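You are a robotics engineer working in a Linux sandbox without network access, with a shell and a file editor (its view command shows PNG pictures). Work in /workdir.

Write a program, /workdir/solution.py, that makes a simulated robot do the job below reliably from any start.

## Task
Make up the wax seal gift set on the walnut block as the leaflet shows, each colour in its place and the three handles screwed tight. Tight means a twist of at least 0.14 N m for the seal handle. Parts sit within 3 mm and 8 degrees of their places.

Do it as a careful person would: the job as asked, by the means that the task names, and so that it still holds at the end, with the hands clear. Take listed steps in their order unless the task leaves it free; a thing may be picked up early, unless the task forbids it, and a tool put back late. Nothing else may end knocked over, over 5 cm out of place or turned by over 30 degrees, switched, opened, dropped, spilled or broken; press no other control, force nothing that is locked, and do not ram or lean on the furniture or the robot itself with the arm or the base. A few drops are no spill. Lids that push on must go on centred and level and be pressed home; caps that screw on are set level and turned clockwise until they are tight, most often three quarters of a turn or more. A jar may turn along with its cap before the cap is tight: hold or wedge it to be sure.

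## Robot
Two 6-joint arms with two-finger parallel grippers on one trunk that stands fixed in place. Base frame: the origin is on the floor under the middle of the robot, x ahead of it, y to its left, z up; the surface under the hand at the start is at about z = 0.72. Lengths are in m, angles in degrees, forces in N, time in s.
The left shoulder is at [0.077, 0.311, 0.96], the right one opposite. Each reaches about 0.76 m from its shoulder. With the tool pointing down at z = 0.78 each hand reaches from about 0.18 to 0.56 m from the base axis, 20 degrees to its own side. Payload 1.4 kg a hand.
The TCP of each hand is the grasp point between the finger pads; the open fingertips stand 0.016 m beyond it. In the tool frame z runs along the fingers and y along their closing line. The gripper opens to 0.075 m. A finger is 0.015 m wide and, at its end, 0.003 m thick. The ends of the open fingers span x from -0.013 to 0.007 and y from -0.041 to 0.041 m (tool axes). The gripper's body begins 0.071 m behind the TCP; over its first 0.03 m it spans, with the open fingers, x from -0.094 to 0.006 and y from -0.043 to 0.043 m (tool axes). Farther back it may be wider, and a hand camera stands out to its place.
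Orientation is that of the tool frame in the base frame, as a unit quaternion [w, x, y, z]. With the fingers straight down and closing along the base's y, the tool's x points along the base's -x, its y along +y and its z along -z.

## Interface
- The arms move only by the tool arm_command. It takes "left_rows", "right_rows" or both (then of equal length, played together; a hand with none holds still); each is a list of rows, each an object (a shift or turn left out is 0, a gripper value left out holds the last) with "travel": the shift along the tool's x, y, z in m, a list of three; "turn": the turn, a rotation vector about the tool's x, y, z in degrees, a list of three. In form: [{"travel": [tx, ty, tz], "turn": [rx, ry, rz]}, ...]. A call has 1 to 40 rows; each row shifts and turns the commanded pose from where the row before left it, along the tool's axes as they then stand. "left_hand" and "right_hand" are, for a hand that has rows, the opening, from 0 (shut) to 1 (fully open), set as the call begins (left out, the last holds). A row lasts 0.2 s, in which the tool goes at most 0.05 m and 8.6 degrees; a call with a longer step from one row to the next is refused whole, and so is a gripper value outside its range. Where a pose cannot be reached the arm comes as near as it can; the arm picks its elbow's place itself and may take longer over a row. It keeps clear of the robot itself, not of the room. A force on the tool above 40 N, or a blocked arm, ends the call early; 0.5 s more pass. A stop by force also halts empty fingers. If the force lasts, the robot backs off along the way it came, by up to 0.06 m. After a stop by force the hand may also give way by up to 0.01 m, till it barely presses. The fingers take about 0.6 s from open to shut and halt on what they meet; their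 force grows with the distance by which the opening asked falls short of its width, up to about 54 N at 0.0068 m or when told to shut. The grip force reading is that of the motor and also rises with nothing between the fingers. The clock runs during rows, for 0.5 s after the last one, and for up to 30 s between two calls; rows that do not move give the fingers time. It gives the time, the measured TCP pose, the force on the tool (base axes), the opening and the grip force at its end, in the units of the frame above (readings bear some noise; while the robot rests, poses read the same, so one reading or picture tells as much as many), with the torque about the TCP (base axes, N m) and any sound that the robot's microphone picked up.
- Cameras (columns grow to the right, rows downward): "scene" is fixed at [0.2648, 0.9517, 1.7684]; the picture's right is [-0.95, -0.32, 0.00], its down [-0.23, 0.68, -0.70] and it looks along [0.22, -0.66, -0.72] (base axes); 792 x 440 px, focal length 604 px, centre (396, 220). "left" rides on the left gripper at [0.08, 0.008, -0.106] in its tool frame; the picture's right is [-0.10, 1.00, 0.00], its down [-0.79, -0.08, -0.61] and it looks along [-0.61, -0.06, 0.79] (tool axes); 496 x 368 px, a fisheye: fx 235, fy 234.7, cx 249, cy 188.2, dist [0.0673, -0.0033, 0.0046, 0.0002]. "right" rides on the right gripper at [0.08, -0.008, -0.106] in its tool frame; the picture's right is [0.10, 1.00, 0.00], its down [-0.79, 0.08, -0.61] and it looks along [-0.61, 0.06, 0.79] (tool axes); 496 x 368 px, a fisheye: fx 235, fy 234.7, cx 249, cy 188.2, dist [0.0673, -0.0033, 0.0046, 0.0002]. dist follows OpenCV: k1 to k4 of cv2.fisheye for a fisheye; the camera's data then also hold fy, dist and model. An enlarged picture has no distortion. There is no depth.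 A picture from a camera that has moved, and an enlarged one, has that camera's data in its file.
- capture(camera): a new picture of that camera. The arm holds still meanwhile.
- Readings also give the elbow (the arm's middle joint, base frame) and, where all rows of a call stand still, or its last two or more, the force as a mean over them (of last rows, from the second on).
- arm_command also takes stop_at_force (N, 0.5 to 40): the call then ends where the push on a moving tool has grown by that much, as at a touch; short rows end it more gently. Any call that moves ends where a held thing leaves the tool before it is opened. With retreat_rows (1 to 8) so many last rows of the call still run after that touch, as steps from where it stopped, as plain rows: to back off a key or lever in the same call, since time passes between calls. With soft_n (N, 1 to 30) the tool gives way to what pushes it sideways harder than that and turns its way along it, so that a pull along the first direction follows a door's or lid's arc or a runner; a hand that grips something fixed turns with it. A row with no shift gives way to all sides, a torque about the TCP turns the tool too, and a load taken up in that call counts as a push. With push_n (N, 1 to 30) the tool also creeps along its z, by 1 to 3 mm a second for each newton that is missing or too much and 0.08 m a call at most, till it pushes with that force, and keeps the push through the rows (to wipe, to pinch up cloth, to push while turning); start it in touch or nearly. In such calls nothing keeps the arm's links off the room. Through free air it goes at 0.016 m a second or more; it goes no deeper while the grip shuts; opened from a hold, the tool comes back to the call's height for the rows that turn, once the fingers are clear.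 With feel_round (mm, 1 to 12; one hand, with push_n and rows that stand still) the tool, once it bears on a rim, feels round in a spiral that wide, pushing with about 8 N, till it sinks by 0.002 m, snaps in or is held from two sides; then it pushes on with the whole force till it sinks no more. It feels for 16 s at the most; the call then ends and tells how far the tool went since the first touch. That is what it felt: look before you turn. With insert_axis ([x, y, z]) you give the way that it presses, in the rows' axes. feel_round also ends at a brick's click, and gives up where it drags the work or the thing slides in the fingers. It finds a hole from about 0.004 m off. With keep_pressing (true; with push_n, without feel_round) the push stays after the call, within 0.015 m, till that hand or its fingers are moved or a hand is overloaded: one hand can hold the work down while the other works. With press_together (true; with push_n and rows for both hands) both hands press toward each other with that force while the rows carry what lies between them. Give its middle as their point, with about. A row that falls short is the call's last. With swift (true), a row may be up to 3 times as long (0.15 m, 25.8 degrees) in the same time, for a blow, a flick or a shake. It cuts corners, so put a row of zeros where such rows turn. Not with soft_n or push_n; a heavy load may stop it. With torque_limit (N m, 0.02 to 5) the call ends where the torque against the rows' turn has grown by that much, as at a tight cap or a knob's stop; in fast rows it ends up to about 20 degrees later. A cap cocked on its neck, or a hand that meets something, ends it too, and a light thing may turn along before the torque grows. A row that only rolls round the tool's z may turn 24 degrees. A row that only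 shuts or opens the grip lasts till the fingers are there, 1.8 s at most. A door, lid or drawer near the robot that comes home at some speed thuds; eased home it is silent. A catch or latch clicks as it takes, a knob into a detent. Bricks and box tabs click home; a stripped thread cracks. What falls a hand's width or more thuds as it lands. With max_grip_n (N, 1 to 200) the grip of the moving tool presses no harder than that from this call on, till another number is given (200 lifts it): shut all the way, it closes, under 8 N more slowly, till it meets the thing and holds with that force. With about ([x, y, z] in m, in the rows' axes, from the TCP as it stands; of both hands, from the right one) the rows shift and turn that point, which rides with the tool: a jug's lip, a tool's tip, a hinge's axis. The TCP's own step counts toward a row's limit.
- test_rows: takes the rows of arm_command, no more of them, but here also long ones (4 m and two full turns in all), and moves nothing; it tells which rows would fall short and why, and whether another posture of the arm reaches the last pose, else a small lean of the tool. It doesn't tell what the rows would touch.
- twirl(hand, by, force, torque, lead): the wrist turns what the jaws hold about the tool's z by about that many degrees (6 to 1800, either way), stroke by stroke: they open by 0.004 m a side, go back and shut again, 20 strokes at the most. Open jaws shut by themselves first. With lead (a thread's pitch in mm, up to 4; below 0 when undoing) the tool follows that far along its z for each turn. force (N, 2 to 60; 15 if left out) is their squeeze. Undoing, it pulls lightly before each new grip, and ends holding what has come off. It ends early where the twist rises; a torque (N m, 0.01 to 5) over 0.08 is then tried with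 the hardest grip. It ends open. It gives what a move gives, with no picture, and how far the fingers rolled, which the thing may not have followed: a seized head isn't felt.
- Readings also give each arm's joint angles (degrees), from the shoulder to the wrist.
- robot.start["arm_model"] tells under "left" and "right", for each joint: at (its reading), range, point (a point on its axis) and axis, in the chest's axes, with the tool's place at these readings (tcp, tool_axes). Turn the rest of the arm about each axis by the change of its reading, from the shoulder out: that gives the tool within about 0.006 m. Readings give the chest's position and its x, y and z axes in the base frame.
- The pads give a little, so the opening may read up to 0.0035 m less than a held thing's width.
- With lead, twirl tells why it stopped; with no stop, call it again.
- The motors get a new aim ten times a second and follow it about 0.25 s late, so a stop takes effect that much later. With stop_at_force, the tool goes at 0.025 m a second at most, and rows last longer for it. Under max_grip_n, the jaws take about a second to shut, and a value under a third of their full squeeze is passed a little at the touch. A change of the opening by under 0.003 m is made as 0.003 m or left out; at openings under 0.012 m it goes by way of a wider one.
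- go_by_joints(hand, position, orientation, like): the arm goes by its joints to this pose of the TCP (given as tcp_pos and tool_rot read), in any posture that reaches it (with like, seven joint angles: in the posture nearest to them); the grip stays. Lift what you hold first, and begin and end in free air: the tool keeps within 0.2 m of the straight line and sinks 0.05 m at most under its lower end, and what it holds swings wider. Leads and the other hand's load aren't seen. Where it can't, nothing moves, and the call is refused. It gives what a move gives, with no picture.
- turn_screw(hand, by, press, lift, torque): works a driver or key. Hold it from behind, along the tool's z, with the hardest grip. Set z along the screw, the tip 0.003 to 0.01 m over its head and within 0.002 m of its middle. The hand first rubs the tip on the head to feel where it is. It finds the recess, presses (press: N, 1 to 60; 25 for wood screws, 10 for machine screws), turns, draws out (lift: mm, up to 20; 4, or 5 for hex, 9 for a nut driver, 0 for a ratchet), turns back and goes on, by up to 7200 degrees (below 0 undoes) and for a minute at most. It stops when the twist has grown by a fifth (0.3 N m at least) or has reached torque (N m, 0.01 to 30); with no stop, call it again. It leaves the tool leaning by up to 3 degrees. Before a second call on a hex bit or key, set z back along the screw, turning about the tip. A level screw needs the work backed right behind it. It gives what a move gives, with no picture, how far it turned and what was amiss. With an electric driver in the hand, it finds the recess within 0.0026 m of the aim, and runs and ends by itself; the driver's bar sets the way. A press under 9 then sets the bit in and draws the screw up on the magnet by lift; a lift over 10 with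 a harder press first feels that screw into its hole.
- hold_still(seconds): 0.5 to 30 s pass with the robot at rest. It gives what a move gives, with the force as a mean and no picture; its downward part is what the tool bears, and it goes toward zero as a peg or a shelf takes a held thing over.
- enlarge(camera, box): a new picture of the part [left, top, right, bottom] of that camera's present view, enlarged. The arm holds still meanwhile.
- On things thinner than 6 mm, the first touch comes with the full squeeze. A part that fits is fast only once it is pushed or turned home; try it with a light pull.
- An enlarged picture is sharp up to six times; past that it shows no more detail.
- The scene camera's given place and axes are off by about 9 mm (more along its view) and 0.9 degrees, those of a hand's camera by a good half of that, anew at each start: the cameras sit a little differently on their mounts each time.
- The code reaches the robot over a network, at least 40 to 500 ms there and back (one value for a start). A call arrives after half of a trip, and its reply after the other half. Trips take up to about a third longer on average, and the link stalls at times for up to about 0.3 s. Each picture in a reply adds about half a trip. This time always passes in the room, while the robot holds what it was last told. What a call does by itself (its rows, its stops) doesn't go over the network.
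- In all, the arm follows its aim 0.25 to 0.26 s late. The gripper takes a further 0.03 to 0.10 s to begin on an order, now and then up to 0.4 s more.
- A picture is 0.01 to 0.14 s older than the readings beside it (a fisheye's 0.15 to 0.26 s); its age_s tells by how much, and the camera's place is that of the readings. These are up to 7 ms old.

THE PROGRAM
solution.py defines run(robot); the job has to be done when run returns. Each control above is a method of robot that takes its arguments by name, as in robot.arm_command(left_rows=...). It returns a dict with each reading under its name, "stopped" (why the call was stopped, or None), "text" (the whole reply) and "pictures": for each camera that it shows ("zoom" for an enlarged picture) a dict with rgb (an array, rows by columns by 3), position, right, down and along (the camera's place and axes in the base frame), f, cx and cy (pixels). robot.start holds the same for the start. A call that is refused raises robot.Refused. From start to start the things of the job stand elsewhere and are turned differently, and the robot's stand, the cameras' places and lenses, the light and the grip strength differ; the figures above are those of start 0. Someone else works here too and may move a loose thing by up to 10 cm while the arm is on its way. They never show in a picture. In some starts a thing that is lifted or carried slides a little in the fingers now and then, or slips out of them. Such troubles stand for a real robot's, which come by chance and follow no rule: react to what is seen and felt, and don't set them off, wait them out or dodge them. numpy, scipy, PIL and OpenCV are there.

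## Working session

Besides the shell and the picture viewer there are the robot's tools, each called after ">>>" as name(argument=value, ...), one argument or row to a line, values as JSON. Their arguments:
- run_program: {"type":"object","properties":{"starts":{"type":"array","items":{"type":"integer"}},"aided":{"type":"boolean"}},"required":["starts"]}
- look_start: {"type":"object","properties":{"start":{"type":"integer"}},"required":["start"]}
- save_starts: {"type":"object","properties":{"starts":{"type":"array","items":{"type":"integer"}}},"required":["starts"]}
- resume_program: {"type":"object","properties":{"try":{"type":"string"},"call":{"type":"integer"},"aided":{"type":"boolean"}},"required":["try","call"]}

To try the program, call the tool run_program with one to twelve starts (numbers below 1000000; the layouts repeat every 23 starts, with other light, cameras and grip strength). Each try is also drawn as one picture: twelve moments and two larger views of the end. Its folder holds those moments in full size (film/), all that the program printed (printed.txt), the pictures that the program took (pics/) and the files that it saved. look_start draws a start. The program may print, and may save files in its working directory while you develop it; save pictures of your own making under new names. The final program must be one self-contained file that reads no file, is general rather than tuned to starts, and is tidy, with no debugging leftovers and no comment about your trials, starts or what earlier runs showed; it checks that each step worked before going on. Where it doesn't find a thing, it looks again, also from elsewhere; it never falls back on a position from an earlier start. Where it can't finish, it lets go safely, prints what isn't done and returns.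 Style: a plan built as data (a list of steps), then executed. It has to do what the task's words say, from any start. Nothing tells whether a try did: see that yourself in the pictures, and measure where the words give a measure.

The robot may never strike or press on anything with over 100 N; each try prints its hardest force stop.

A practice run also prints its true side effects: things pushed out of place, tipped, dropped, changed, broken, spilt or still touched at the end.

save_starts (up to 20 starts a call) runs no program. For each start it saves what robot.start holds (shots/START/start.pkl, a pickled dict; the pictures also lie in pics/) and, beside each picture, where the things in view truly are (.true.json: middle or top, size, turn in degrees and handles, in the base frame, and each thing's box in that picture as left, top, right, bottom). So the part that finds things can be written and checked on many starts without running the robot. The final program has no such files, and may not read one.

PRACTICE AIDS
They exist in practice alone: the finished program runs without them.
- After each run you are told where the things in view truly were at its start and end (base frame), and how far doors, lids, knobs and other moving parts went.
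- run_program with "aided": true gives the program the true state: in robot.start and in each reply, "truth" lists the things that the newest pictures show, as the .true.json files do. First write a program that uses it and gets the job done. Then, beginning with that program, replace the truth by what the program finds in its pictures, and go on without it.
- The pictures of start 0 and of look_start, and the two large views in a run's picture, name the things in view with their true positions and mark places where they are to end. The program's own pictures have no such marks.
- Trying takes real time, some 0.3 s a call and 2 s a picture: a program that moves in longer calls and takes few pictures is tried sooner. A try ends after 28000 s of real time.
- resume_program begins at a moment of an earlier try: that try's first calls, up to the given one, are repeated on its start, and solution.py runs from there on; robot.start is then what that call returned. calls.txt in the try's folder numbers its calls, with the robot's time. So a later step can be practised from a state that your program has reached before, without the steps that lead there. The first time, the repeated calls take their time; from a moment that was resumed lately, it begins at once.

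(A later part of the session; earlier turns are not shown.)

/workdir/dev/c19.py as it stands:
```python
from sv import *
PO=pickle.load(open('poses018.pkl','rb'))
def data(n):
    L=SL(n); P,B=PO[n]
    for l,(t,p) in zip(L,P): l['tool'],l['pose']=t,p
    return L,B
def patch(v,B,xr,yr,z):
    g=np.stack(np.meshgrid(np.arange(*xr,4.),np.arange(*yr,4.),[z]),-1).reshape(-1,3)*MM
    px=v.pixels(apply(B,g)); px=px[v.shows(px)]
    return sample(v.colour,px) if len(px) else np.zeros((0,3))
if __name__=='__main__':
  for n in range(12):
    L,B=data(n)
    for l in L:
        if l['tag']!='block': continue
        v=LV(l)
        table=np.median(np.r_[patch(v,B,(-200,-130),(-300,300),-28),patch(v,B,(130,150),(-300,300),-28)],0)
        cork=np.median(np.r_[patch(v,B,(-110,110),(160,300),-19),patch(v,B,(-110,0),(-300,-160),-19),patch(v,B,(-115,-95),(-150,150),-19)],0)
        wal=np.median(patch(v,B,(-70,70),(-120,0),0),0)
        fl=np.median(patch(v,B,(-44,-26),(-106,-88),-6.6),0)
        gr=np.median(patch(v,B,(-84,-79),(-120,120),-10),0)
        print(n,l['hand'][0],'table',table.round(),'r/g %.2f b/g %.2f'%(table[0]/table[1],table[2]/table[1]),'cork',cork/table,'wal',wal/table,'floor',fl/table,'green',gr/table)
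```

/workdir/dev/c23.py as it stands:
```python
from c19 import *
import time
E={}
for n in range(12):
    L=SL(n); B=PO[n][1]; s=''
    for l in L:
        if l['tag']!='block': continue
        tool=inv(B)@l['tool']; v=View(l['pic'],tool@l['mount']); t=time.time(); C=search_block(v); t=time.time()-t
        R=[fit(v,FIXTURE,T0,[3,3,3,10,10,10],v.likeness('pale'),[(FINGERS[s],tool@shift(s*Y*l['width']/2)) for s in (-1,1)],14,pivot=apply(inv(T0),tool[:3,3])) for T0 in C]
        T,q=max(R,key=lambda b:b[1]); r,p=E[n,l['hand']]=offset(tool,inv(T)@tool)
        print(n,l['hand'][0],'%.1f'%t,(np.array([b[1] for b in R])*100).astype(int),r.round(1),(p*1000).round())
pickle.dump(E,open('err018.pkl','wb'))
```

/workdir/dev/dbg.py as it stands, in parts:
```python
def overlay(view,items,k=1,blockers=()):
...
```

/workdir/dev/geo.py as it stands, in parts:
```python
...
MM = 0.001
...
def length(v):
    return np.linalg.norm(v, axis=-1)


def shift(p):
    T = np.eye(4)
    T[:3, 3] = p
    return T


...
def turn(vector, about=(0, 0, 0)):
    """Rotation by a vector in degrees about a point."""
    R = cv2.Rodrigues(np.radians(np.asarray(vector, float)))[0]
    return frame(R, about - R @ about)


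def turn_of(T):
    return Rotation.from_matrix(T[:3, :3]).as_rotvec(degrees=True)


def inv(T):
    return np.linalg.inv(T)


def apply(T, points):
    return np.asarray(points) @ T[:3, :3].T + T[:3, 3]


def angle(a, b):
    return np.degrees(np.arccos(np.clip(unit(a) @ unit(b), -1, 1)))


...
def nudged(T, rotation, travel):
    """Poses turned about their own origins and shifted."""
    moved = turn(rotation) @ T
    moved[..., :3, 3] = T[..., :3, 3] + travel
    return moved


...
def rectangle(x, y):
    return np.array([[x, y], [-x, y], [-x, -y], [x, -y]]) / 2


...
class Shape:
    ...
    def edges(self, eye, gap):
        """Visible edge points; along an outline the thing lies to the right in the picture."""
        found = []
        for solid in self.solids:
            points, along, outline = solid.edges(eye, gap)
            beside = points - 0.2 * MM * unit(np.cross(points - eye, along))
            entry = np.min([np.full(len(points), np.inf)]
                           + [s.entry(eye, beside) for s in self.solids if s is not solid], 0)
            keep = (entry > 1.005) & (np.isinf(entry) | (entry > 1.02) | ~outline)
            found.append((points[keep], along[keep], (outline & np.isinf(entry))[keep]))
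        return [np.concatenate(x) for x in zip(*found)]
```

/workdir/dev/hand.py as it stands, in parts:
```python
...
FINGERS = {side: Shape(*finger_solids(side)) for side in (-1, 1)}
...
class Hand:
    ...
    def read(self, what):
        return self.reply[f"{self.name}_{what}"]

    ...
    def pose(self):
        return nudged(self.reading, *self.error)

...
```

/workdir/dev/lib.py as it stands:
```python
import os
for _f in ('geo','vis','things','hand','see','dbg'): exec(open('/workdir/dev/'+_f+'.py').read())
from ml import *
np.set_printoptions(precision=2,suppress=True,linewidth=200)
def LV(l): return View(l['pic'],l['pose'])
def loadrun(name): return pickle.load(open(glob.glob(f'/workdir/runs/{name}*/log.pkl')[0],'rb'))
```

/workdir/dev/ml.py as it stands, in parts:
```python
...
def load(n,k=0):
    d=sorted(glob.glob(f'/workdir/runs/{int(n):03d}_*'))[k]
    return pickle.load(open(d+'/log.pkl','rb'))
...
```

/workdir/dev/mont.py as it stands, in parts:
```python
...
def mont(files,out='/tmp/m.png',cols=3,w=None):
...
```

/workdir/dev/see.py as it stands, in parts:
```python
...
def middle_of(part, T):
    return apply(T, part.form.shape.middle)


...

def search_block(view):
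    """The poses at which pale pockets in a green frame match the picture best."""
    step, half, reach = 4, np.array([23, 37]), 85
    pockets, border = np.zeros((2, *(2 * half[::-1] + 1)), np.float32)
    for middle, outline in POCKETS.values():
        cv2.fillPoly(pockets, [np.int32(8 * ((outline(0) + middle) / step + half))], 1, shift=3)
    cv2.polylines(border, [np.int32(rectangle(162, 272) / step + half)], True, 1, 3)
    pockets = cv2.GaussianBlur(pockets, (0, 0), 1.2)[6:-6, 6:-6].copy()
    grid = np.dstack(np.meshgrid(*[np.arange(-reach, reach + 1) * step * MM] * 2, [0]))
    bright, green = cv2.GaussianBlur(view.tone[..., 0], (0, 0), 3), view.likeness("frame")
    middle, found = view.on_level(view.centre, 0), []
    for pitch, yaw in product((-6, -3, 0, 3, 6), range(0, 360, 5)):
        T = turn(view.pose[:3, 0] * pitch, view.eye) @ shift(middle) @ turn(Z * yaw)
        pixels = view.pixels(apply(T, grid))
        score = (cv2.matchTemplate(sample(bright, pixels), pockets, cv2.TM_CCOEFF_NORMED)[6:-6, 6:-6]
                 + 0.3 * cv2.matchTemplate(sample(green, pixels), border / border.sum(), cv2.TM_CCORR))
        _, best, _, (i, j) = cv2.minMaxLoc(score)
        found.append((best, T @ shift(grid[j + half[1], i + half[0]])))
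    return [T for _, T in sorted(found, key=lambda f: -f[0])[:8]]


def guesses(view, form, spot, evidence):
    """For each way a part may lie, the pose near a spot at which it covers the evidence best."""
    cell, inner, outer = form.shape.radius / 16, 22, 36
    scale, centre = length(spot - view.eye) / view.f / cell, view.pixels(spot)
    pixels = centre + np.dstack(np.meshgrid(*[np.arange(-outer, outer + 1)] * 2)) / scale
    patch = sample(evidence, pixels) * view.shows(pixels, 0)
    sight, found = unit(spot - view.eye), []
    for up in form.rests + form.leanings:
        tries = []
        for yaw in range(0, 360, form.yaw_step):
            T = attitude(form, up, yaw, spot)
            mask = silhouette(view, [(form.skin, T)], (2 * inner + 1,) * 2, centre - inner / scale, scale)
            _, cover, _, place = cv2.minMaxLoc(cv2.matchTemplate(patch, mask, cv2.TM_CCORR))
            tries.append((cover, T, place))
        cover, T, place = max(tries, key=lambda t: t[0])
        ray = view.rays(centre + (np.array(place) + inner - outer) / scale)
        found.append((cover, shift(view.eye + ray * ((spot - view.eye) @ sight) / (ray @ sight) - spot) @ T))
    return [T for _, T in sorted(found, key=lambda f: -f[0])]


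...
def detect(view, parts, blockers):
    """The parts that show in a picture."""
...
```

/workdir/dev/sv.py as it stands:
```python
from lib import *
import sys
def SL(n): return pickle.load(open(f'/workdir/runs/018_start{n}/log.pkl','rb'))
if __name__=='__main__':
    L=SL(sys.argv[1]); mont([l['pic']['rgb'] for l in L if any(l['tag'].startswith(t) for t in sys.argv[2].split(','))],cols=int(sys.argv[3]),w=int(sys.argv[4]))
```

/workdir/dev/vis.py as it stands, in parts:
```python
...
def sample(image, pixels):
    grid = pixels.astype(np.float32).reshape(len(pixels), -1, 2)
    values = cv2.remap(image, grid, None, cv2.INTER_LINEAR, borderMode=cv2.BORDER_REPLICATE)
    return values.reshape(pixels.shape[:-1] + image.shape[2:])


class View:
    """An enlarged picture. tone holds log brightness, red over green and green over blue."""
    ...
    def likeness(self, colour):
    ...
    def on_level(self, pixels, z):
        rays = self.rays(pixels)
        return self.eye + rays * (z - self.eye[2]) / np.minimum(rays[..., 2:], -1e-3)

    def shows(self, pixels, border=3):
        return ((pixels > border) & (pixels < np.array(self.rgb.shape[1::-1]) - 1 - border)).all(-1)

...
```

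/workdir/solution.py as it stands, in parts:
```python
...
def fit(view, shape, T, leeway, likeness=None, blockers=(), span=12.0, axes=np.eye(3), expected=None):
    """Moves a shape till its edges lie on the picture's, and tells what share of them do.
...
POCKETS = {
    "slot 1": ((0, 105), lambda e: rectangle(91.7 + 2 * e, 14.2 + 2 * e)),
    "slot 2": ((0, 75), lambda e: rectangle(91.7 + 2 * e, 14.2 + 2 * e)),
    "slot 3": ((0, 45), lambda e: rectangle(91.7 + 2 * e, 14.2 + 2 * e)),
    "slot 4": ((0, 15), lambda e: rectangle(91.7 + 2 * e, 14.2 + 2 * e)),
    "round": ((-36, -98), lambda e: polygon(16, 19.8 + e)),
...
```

```bash
cd /workdir/dev; python - <<'E'
s=open('see.py').read()
a=s.index('def search_block'); b=s.index('def guesses')
s=s[:a]+'''def search_block(view):
    """The poses at which pale pockets in a green frame match the picture best."""
    step, half, reach = 4, np.array([23, 37]), 85
    pockets, top, border = np.zeros((3, *(2 * half[::-1] + 1)), np.float32)
    for middle, outline in POCKETS.values():
        cv2.fillPoly(pockets, [np.int32(8 * ((outline(0) + middle) / step + half))], 1, shift=3)
    cv2.fillPoly(top, [np.int32(rectangle(145, 255) / step + half)], 1)
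    cv2.polylines(border, [np.int32(rectangle(162, 272) / step + half)], True, 1, 3)
    pattern = np.dstack([pockets / pockets.sum() - (top - pockets) / (top - pockets).sum(), border / border.sum()])
    signs = np.dstack([view.likeness("pale"), view.likeness("frame")])
    grid = np.dstack(np.meshgrid(*[np.arange(-reach, reach + 1) * step * MM] * 2, [0]))
    middle, found = view.on_level(view.centre, 0), []
    for pitch, yaw in product((-6, -3, 0, 3, 6), range(0, 360, 5)):
        T = turn(view.pose[:3, 0] * pitch, view.eye) @ shift(middle) @ turn(Z * yaw)
        pixels = view.pixels(apply(T, grid))
        score = cv2.matchTemplate(sample(signs, pixels) * view.shows(pixels)[..., None], pattern, cv2.TM_CCORR)
        _, best, _, (i, j) = cv2.minMaxLoc(score)
        found.append((best, T @ shift(grid[j + half[1], i + half[0]])))
    return [T for _, T in sorted(found, key=lambda f: -f[0])[:8]]


'''+s[b:]
open('see.py','w').write(s)
E
time python c23.py
```

```text
0 l 1.4 [56 56 56 56 45 56 56 56] [-1.2  4.6  1. ] [-2.  7. -5.]
0 r 1.4 [63 63 15 16 16 10 17 16] [-0.  -3.4  3.8] [-3.  6.  5.]
1 l 1.5 [57 57 57 57 56 49 57 57] [-0.4 -1.9 -2. ] [-3. -4.  2.]
1 r 1.4 [63 63 63 63 63 58 63 63] [-2.3 -0.6  1.7] [-1. -0. -1.]
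2 l 1.4 [58 58 22 21 58 13 25 16] [ 1.3 -5.9 -3.5] [-0. -8.  7.]
2 r 1.4 [62 33 19 18 38 19 10 18] [-3.4  1.6 -1. ] [ 1. -8. -2.]
3 l 1.4 [30 15 20 65 32 30 13 12] [-2.3 -2.7  0.2] [-4. -6.  6.]
3 r 1.4 [60 60 60 60 60 42 28 60] [-1.6  2.2 -0.4] [-1. -5. -2.]
4 l 1.4 [57 57 57 57 57 44 57 22] [-2.  -0.5  0.7] [-3. -3.  0.]
4 r 1.4 [23 42 13  9  9 28 22 21] [  0.5  -0.3 177.7] [219. 151.   2.]
5 l 1.4 [56 56 56 56 56 56 56 20] [-1.1 -0.   2.2] [-3.  0. -1.]
5 r 1.4 [43 15 13 10 38  9 23  5] [   1.3    3.4 -177.3] [219. 153.  -2.]
6 l 1.4 [59 59 59 59 51 21 52 46] [-2.7 -3.2  1.4] [-4. -6.  4.]
6 r 1.4 [56 56 17 56 14 56 19 16] [-1.2  2.6 -0.1] [-2. -6. -7.]
7 l 1.4 [57 56 58 58 38 14 57 15] [ 2.  -0.5  2.4] [-2.  1.  1.]
7 r 1.4 [66 66 66 66 66 66 66 66] [-2.2 -1.9  2.2] [-1.  0.  1.]
8 l 1.4 [54 55 54 54 54 55 45 54] [ 4.4 -2.3 -5.5] [ 3.  5. -0.]
8 r 1.4 [62 62 62 62 19 62 62 50] [-3.5  2.4 -0.1] [ 1. -7. -5.]
9 l 1.4 [54 54 54 54 54 54 28 53] [-0.4  0.3 -0. ] [-2.  2. -2.]
9 r 1.4 [61 61 61 61 61 36 23 61] [ 3.6 -4.9 -1.1] [-8. 13.  7.]
10 l 1.4 [62 63 63 63 62 61 32 28] [2.4 0.9 0.1] [-1.  6. -3.]
10 r 1.4 [59 41 36 41 15 18 18 59] [ 1.5 -1.7 -1.6] [-6.  5.  5.]
11 l 1.4 [63 63 63 63 24 26 31 24] [ 0.2 -0.5  0.5] [-3. -0.  1.]
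11 r 1.4 [60 60 60 60 39 60 22 27] [0.5 0.7 1. ] [-5. -1. -0.]
real	0m47.115s
user	0m47.185s
sys	0m0.128s
```

```bash
cd /workdir/dev; sed -i 's/    return \[T for _, T in sorted(found, key=lambda f: -f\[0\])\[:8\]\]/    return [T @ turn(Z * flip) for _, T in sorted(found, key=lambda f: -f[0])[:6] for flip in (0, 180)]/' see.py; python c23.py | grep -E "^(3 l|4 r|5 r|2 r)"; cat > c22.py <<'E'
from c19 import *
from multiprocessing import Pool
E=pickle.load(open('err018.pkl','rb'))
def one(n):
    L=SL(n); B=PO[n][1]; out=[]; s=''
    for l in L:
        tool=inv(B)@l['tool']; g=new=nudged(tool,*E[n,l['hand']]); q=0
        if l['tag']!='cal':
            v=View(l['pic'],g@l['mount'])
            R=[fit(v,FIXTURE,turn(d,g[:3,3]),[1.5,1.5,1.5,4,4,4],v.likeness('pale'),[(FINGERS[s],g@shift(s*Y*l['width']/2)) for s in (-1,1)],16,expected=HERE,pivot=g[:3,3]) for d in [np.zeros(3)]+[s*2.5*a for a in (X,Y) for s in (-1,1)]]
            T,q=max(R,key=lambda b:b[1])
            if q>.25: new=inv(T)@g
        out.append((new,new@l['mount'],q))
    return out,B
if __name__=='__main__':
    D=dict(enumerate(Pool(2).map(one,range(12)))); pickle.dump(D,open('poses018b.pkl','wb'))
    print(np.percentile([x[2] for o,B in D.values() for x in o if x[2]],[2,5,10,25,50,75,95]))
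E
time OMP_NUM_THREADS=1 python c22.py
```

```text
2 r 1.7 [62 18 33 19 19 20 18 19 38 16 19 17] [-3.4  1.6 -1. ] [ 1. -8. -2.]
3 l 1.5 [30 17 15 14 20 12 65  9 32 17 30 17] [-2.3 -2.7  0.2] [-4. -6.  6.]
4 r 1.5 [23 14 42 14 13 16  9 12  9 11 28 12] [  0.5  -0.3 177.7] [219. 151.   2.]
5 r 1.8 [43 16 15 15 13 13 10 13 38 13  9 10] [   1.3    3.4 -177.3] [219. 153.  -2.]
[0.05 0.11 0.27 0.44 0.52 0.57 0.64]
real	1m4.671s
user	2m4.519s
sys	0m0.185s
```

```bash
cd /workdir/dev; cat > c24.py <<'E'
from sv import *
import time
from multiprocessing import Pool
cv2.setNumThreads(1)
PB=pickle.load(open('poses018b.pkl','rb'))
KEY={'sealing wax stick':'stick','tea light':'tea light','seal handle':'handle','triangular seal die':'triangular die','square seal die':'square die','hexagonal seal die':'hexagonal die'}
def data(n):
    L=SL(n); P,B=PB[n]
    for l,(t,p,q) in zip(L,P): l['tool'],l['pose']=t,p
    return L,[(KEY[t['name']],np.array(t['centre'])-B[:3,3],t['tilt']) for t in L[0]['all'] if t['name'] in KEY and t['centre'][0]<.8]
def blk(l): return [(FINGERS[s],l['tool']@shift(s*Y*l['width']/2)) for s in (-1,1)]
def one(n):
    L,TR=data(n); out=[]
    for i,l in enumerate(L):
        if not l['tag'].startswith(sys.argv[1]): continue
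        v=LV(l); t=time.time(); S=detect(v,list(PARTS.values()),blk(l)); t=time.time()-t
        out.append((n,i,t,[(s.part.name,s.pose,s.score) for s in S]))
    return out
if __name__=='__main__':
    R=sum(Pool(2).map(one,range(12)),[]); pickle.dump(R,open('/tmp/det_%s.pkl'%sys.argv[1],'wb'))
E
cat > c25.py <<'E'
from c24 import *
R=pickle.load(open('/tmp/det_%s.pkl'%sys.argv[1],'rb')); print('time',np.mean([r[2] for r in R]).round(2))
D={n:data(n) for n in range(12)}; bad=[]; good={}; seen={}
for n,i,t,S in R:
    L,TR=D[n]; l=L[i]; v=LV(l); flag=False
    target=np.array(l['aim'])-PB[n][1][:3,3]
    hit=False
    for name,T,score in S:
        p=PARTS[name]; c=middle_of(p,T); k=min(range(len(TR)),key=lambda k:length(TR[k][1]-c)); key,tc,tilt=TR[k]; d=length(tc-c)*1000; mt=angle(T[:3,2],Z)
        if key=='stick': mt,tilt=min(mt,180-mt),min(tilt,180-tilt)
        ok=key in name and d<8 and abs(mt-tilt)<12
        if d<15 and (key in name or 'die' in key and 'die' in name): seen[n,k]=max(seen.get((n,k),0),score)
        main=sys.argv[1]=='close' and length(tc-target)<.015 and d<30; hit|=main
        if ok and (main or sys.argv[1]!='close'): good.setdefault(key,[]).append((score,d,abs(mt-tilt)))
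        if not ok and (main or score>float(sys.argv[2])): print(n,i,'MAIN' if main else '',name,'%.2f'%score,(c*1000).round(),'tilt %d'%mt,'| true',key,'d %.0f'%d,'tilt',tilt); flag=True
    if sys.argv[1]=='close' and not hit: print(n,i,'MISSED',l['tag']); flag=True
    if flag: bad.append(overlay(v,[(PARTS[a].form.shape,T,(0,255,0)) for a,T,_ in S])); cv2.putText(bad[-1],'%d %d'%(n,i),(30,30),0,1,(255,255,0),2)
for k,g in good.items(): print(k,len(g),'score',np.percentile([x[0] for x in g],[0,10,50]),'d',np.percentile([x[1] for x in g],[50,90]),'tilt',np.percentile([x[2] for x in g],[50,90]))
print('weak',[(n,D[n][1][k][0],round(seen.get((n,k),0),2)) for n in range(12) for k in range(len(D[n][1])) if seen.get((n,k),0)<.4])
if bad: mont(bad[:12],cols=4,w=400)
E
time OMP_NUM_THREADS=1 python c24.py close; python c25.py close .45
```

```text
time 1.52
0 7  purple stick 0.60 [-59. 194.  -8.] tilt 77 | true stick d 7 tilt 0
0 22 MAIN triangular die 0.53 [  96. -101.    3.] tilt 1 | true triangular die d 20 tilt 0
1 18  square die 0.49 [ 109. -387.  -16.] tilt 151 | true square die d 7 tilt 0
1 20  square die 0.51 [ 110. -385.   -7.] tilt 1 | true square die d 11 tilt 0
1 21 MAIN triangular die 0.71 [ -30. -168.   -7.] tilt 0 | true triangular die d 9 tilt 0
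2 7  hexagonal die 0.46 [-111. -184.   -5.] tilt 89 | true triangular die d 2 tilt 0
2 9  purple stick 0.63 [ 79. 188. -10.] tilt 81 | true stick d 5 tilt 0
2 10  red stick 0.52 [ 56. 373.  -9.] tilt 3 | true stick d 12 tilt 0
2 11 MAIN blue stick 0.52 [111. 281.  -6.] tilt 80 | true stick d 15 tilt 0
2 12 MAIN red stick 0.75 [ 76. 347. -11.] tilt 5 | true stick d 25 tilt 0
2 12  blue stick 0.52 [161. 264. -19.] tilt 5 | true stick d 52 tilt 0
2 18 MAIN square die 0.33 [  47. -392.  -10.] tilt 24 | true square die d 6 tilt 0
2 22 MAIN triangular die 0.60 [-119. -187.   -6.] tilt 9 | true triangular die d 9 tilt 0
3 10  purple stick 0.53 [ 75. 309. -12.] tilt 86 | true stick d 8 tilt 0
3 12 MAIN green stick 0.49 [-85. 374. -13.] tilt 6 | true stick d 10 tilt 9
3 12  purple stick 0.54 [ 72. 297. -11.] tilt 85 | true stick d 16 tilt 0
3 21 MAIN triangular die 0.42 [-146. -233.  -13.] tilt 88 | true triangular die d 8 tilt 90
4 11  blue stick 0.66 [105. 308. -10.] tilt 82 | true stick d 7 tilt 0
4 17  square die 0.62 [ 204. -205.  -16.] tilt 0 | true handle d 58 tilt 83
4 17 MISSED close square seal die
4 18  teal handle 0.69 [ 133. -137.  -14.] tilt 79 | true handle d 53 tilt 83
4 18  yellow handle 0.86 [247. -83. -15.] tilt 90 | true handle d 144 tilt 83
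4 18 MISSED close seal handle
4 19  yellow handle 0.82 [ 99. -15.  -3.] tilt 86 | true handle d 180 tilt 83
4 19  hexagonal die 0.67 [193. -50. -16.] tilt 0 | true handle d 145 tilt 83
4 19 MISSED close hexagonal seal die
4 20  teal handle 0.72 [297. -36. -16.] tilt 82 | true handle d 213 tilt 83
4 20 MISSED close seal handle
4 21  pink handle 0.67 [227.  71. -14.] tilt 80 | true stick d 262 tilt 0
4 21  triangular die 0.65 [130.  90. -14.] tilt 6 | true stick d 194 tilt 0
4 21 MISSED close triangular seal die
4 22 MISSED close seal handle
5 17  yellow handle 0.87 [ 180. -177.  -15.] tilt 88 | true square die d 76 tilt 0
5 17  triangular die 0.65 [ 142. -271.  -11.] tilt 4 | true hexagonal die d 46 tilt 0
5 17 MISSED close seal handle
5 18  hexagonal die 0.67 [ 276. -120.  -15.] tilt 3 | true square die d 186 tilt 0
5 18  square die 0.59 [ 262. -201.  -15.] tilt 2 | true square die d 150 tilt 0
5 18 MISSED close hexagonal seal die
5 19  teal handle 0.46 [ 134. -135.  -15.] tilt 85 | true square die d 79 tilt 0
5 19  yellow handle 0.69 [275.  -9. -15.] tilt 90 | true square die d 259 tilt 0
5 19  triangular die 0.67 [230. -99. -14.] tilt 4 | true square die d 162 tilt 0
5 19  hexagonal die 0.56 [127. -67.  -6.] tilt 4 | true square die d 145 tilt 0
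5 19  hexagonal die 0.59 [ 121. -142.   -7.] tilt 140 | true square die d 70 tilt 0
5 19 MISSED close triangular seal die
5 20  pink handle 0.90 [161. -65. -11.] tilt 75 | true square die d 154 tilt 0
5 20  yellow handle 0.49 [88. 43.  2.] tilt 85 | true stick d 210 tilt 0
5 20 MISSED close seal handle
5 21  teal handle 0.47 [253. -56. -16.] tilt 85 | true square die d 209 tilt 0
5 21  hexagonal die 0.53 [240.  15. -15.] tilt 4 | true square die d 259 tilt 0
5 21  square die 0.58 [227. -68. -15.] tilt 3 | true square die d 183 tilt 0
5 21 MISSED close seal handle
5 22  square die 0.51 [296. -52. -15.] tilt 2 | true square die d 243 tilt 0
5 22 MISSED close square seal die
6 8  red stick 0.63 [112. 175. -12.] tilt 85 | true stick d 2 tilt 0
6 9  red stick 0.59 [107. 172.  -9.] tilt 27 | true stick d 5 tilt 0
6 11 MAIN blue stick 0.75 [-136.  347.  -19.] tilt 11 | true stick d 11 tilt 0
6 17  square die 0.63 [  -3. -373.   -8.] tilt 149 | true square die d 5 tilt 32
6 18 MAIN square die 0.55 [  -1. -376.  -11.] tilt 144 | true square die d 3 tilt 32
6 18  triangular die 0.53 [ 127. -231.  -13.] tilt 149 | true triangular die d 16 tilt 90
6 19  teal handle 0.51 [-120. -266.   -5.] tilt 80 | true handle d 6 tilt 103
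6 21 MISSED close triangular seal die
7 17  triangular die 0.49 [ -68. -365.   -5.] tilt 6 | true triangular die d 9 tilt 0
7 18 MAIN hexagonal die 0.21 [  -4. -383.   -9.] tilt 44 | true hexagonal die d 4 tilt 20
8 11 MAIN blue stick 0.72 [ -6. 342. -10.] tilt 4 | true stick d 9 tilt 0
8 22 MAIN square die 0.41 [120. -71.  -3.] tilt 38 | true hexagonal die d 17 tilt 23
9 8  triangular die 0.55 [-139.   85.  -15.] tilt 2 | true triangular die d 13 tilt 0
9 8 MISSED close sealing wax stick
9 11  red stick 0.46 [ 19. 305.  -9.] tilt 12 | true stick d 5 tilt 0
9 18 MISSED close square seal die
9 22 MISSED close seal handle
10 10  green stick 0.46 [-24. 216.  -4.] tilt 10 | true stick d 16 tilt 0
10 10 MAIN blue stick 0.75 [-133.  232.  -11.] tilt 1 | true stick d 13 tilt 9
10 11  green stick 0.60 [-25. 211.  -9.] tilt 3 | true stick d 9 tilt 0
10 12 MAIN tea light 0.81 [ -6. 386. -10.] tilt 3 | true tea light d 18 tilt 0
10 21 MAIN square die 0.43 [-120. -166.   -7.] tilt 94 | true square die d 3 tilt 0
10 22 MAIN pink handle 0.68 [ 201. -150.  -16.] tilt 83 | true handle d 9 tilt 84
11 8  triangular die 0.49 [-100. -100.   -2.] tilt 96 | true square die d 9 tilt 0
11 9  purple stick 0.45 [ 83. 379. -13.] tilt 88 | true stick d 4 tilt 12
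11 11 MAIN purple stick 0.77 [ 79. 378. -13.] tilt 77 | true stick d 1 tilt 12
11 12  purple stick 0.46 [ 80. 378. -13.] tilt 77 | true stick d 1 tilt 12
11 13  purple stick 0.72 [ 79. 377. -12.] tilt 78 | true stick d 1 tilt 12
tea light 11 score [0.74 0.74 0.81] d [2.16 2.88] tilt [1.46 5.61]
stick 40 score [0.29 0.59 0.73] d [2.01 4.86] tilt [2.76 6.79]
handle 28 score [0.39 0.54 0.77] d [1.23 4.33] tilt [1.34 4.58]
square die 6 score [0.45 0.47 0.63] d [1.3  1.76] tilt [2.   6.85]
hexagonal die 8 score [0.51 0.57 0.62] d [0.91 3.63] tilt [0.65 3.37]
triangular die 5 score [0.55 0.58 0.63] d [1.71 7.73] tilt [2.72 6.51]
weak [(0, 'triangular die', 0), (0, 'handle', np.float64(0.39)), (4, 'square die', 0), (4, 'hexagonal die', 0), (4, 'triangular die', 0), (4, 'handle', 0), (4, 'handle', 0), (4, 'handle', 0), (5, 'square die', 0), (5, 'hexagonal die', 0), (5, 'triangular die', 0), (5, 'stick', np.float64(0.39)), (5, 'handle', 0), (5, 'handle', 0), (5, 'handle', 0), (6, 'triangular die', 0), (8, 'hexagonal die', np.float64(0.33)), (9, 'stick', 0), (9, 'handle', 0), (10, 'tea light', np.float64(0.37))]
real	1m45.136s
user	3m19.830s
sys	0m0.220s
```

```bash
cd /workdir/dev; cat > /tmp/a.py <<'E'
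import sys; sys.path.insert(0,'/workdir/dev')
from c19 import *
out=[]
for n,h in ((4,'right'),(5,'right')):
    for l in data(n)[0]:
        if l['tag']=='block' and l['hand']==h:
            B=PO[n][1]; tool=inv(B)@l['tool']; v=View(l['pic'],tool@l['mount']); C=search_block(v)
            print([(T[:3,3]*1000).round() for T in C[::2]],[turn_of(T).round() for T in C[::2]])
            out+= [overlay(v,[(FIXTURE,HERE,(255,0,0))]),overlay(v,[(FIXTURE,C[0],(255,0,0))]),np.uint8(255*np.dstack([v.likeness('pale'),v.likeness('frame'),0*v.likeness('pale')]))]
mont(out,cols=3,w=420)
E
python /tmp/a.py
```

```text
[array([404., 359., -81.]), array([ 11., 126., -16.]), array([337., 308., -36.]), array([339., 311., -36.]), array([409., 355., -82.]), array([ 12., 132., -34.])] [array([-3.,  5., -0.]), array([  3.,   3., 170.]), array([-2.,  3.,  5.]), array([-2.,  2., -0.]), array([-3.,  5.,  5.]), array([  7.,   6., 174.])]
[array([ 10.,  13., -26.]), array([  5.,  64., -14.]), array([  6.,  11., -25.]), array([  1., 124., -16.]), array([-3., 55.,  0.]), array([  5.,  67., -14.])] [array([-4.,  5.,  5.]), array([-2.,  2., -0.]), array([-3.,  5., 10.]), array([  4.,   3., 180.]), array([0., 0., 0.]), array([-2.,  2., -5.])]
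```

View /tmp/m.png

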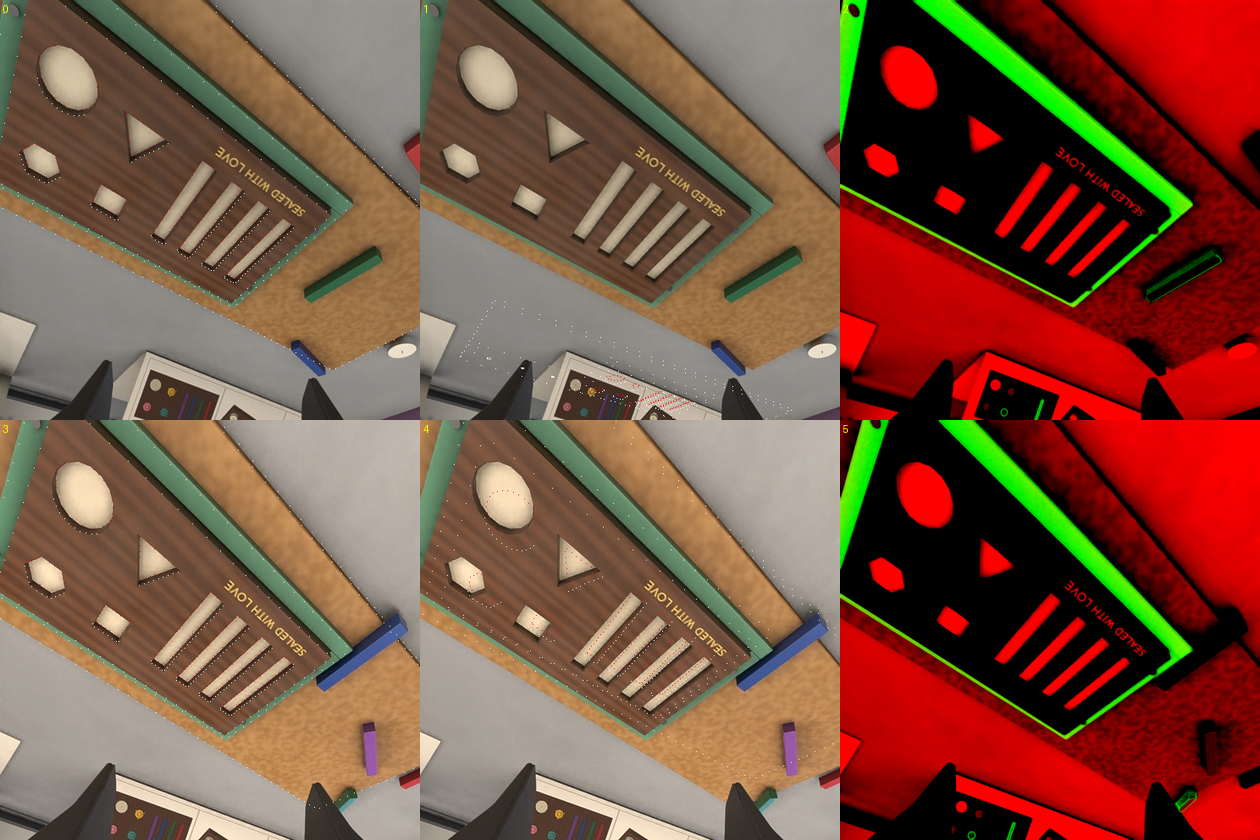

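```bash
cd /workdir/dev; python - <<'E'
s=open('see.py').read()
s=s.replace('''def search_block(view):
    """The poses at which pale pockets in a green frame match the picture best."""''','''def search_block(view, middle):
    """The poses near a place at which pale pockets in a green frame match the picture best."""''')
s=s.replace("    middle, found = view.on_level(view.centre, 0), []\n","    found = []\n")
s=s.replace("    for middle, outline in POCKETS.values():\n        cv2.fillPoly(pockets, [np.int32(8 * ((outline(0) + middle)","    for place, outline in POCKETS.values():\n        cv2.fillPoly(pockets, [np.int32(8 * ((outline(0) + place)")
s=s.replace("[T @ turn(Z * flip) for _, T in sorted(found, key=lambda f: -f[0])[:6] for flip in (0, 180)]","[T for _, T in sorted(found, key=lambda f: -f[0])[:8]]")
open('see.py','w').write(s)
s=open('c23.py').read().replace("search_block(v)","search_block(v,apply(inv(B),[.54,.025,.748]))")
open('c23.py','w').write(s)
E
python c23.py | cut -c1-36 | paste - - ; OMP_NUM_THREADS=1 python c22.py; cat > /tmp/a.py <<'E'
import sys; sys.path.insert(0,'/workdir/dev')
from c24 import *
out=[]
for n,i in ((0,22),(2,12),(2,11),(8,22),(10,12),(9,8),(9,18),(10,10)):
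    L,TR=data(n); l=L[i]; v=LV(l); im=overlay(v,[(FIXTURE,HERE,(255,0,0))])
    im=cv2.dilate(im,np.ones((2,2)))
    for k,c,t in TR:
        p=v.pixels(c)
        if v.shows(p): cv2.circle(im,tuple(p.astype(int)),5,(0,255,255),1)
    cv2.putText(im,'%d %d q%.2f'%(n,i,PB[n][0][i][2]),(30,30),0,1,(255,255,0),2); out.append(im)
mont(out,cols=4,w=400)
E
python /tmp/a.py
```

```text
0 l 1.5 [56 56 56 56 56 56 56 45] [-	0 r 1.5 [63 64 63 63 63 64 64 64] [-
1 l 1.5 [57 57 57 57 57 57 57 57] [-	1 r 1.6 [63 63 63 63 63 63 63 53] [-
2 l 1.5 [58 58 58 58 58 58 58 58] [ 	2 r 1.5 [62 62 62 62 62 62 42 62] [-
3 l 1.5 [65 65 65 65 65 65 65 65] [-	3 r 1.5 [60 60 60 60 60 60 60 52] [-
4 l 1.6 [57 57 57 57 57 57 21 57] [-	4 r 1.5 [68 68 68 68 68 68 68 68] [-
5 l 1.5 [56 56 56 56 56 56 56 53] [-	5 r 1.5 [68 68 68 68 68 68 68 68] [-
6 l 1.6 [59 59 59 59 59 59 59 59] [-	6 r 1.5 [56 56 57 56 56 56 57 56] [-
7 l 1.5 [58 58 58 58 58 58 56 56] [ 	7 r 1.5 [66 66 66 66 66 66 66 66] [-
8 l 1.5 [54 54 54 55 54 54 54 54] [ 	8 r 1.7 [62 62 62 62 62 62 62 62] [-
9 l 1.5 [54 54 54 54 54 54 54 54] [-	9 r 1.5 [61 61 61 61 61 61 61 61] [ 
10 l 1.5 [63 63 63 62 63 62 63 63] [	10 r 1.5 [59 59 58 58 60 59 48 41] [
11 l 2.1 [63 63 63 63 64 63 63 63] [	11 r 1.5 [60 60 60 60 40 60 27 25] [
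[0.25 0.33 0.38 0.46 0.53 0.57 0.64]
```

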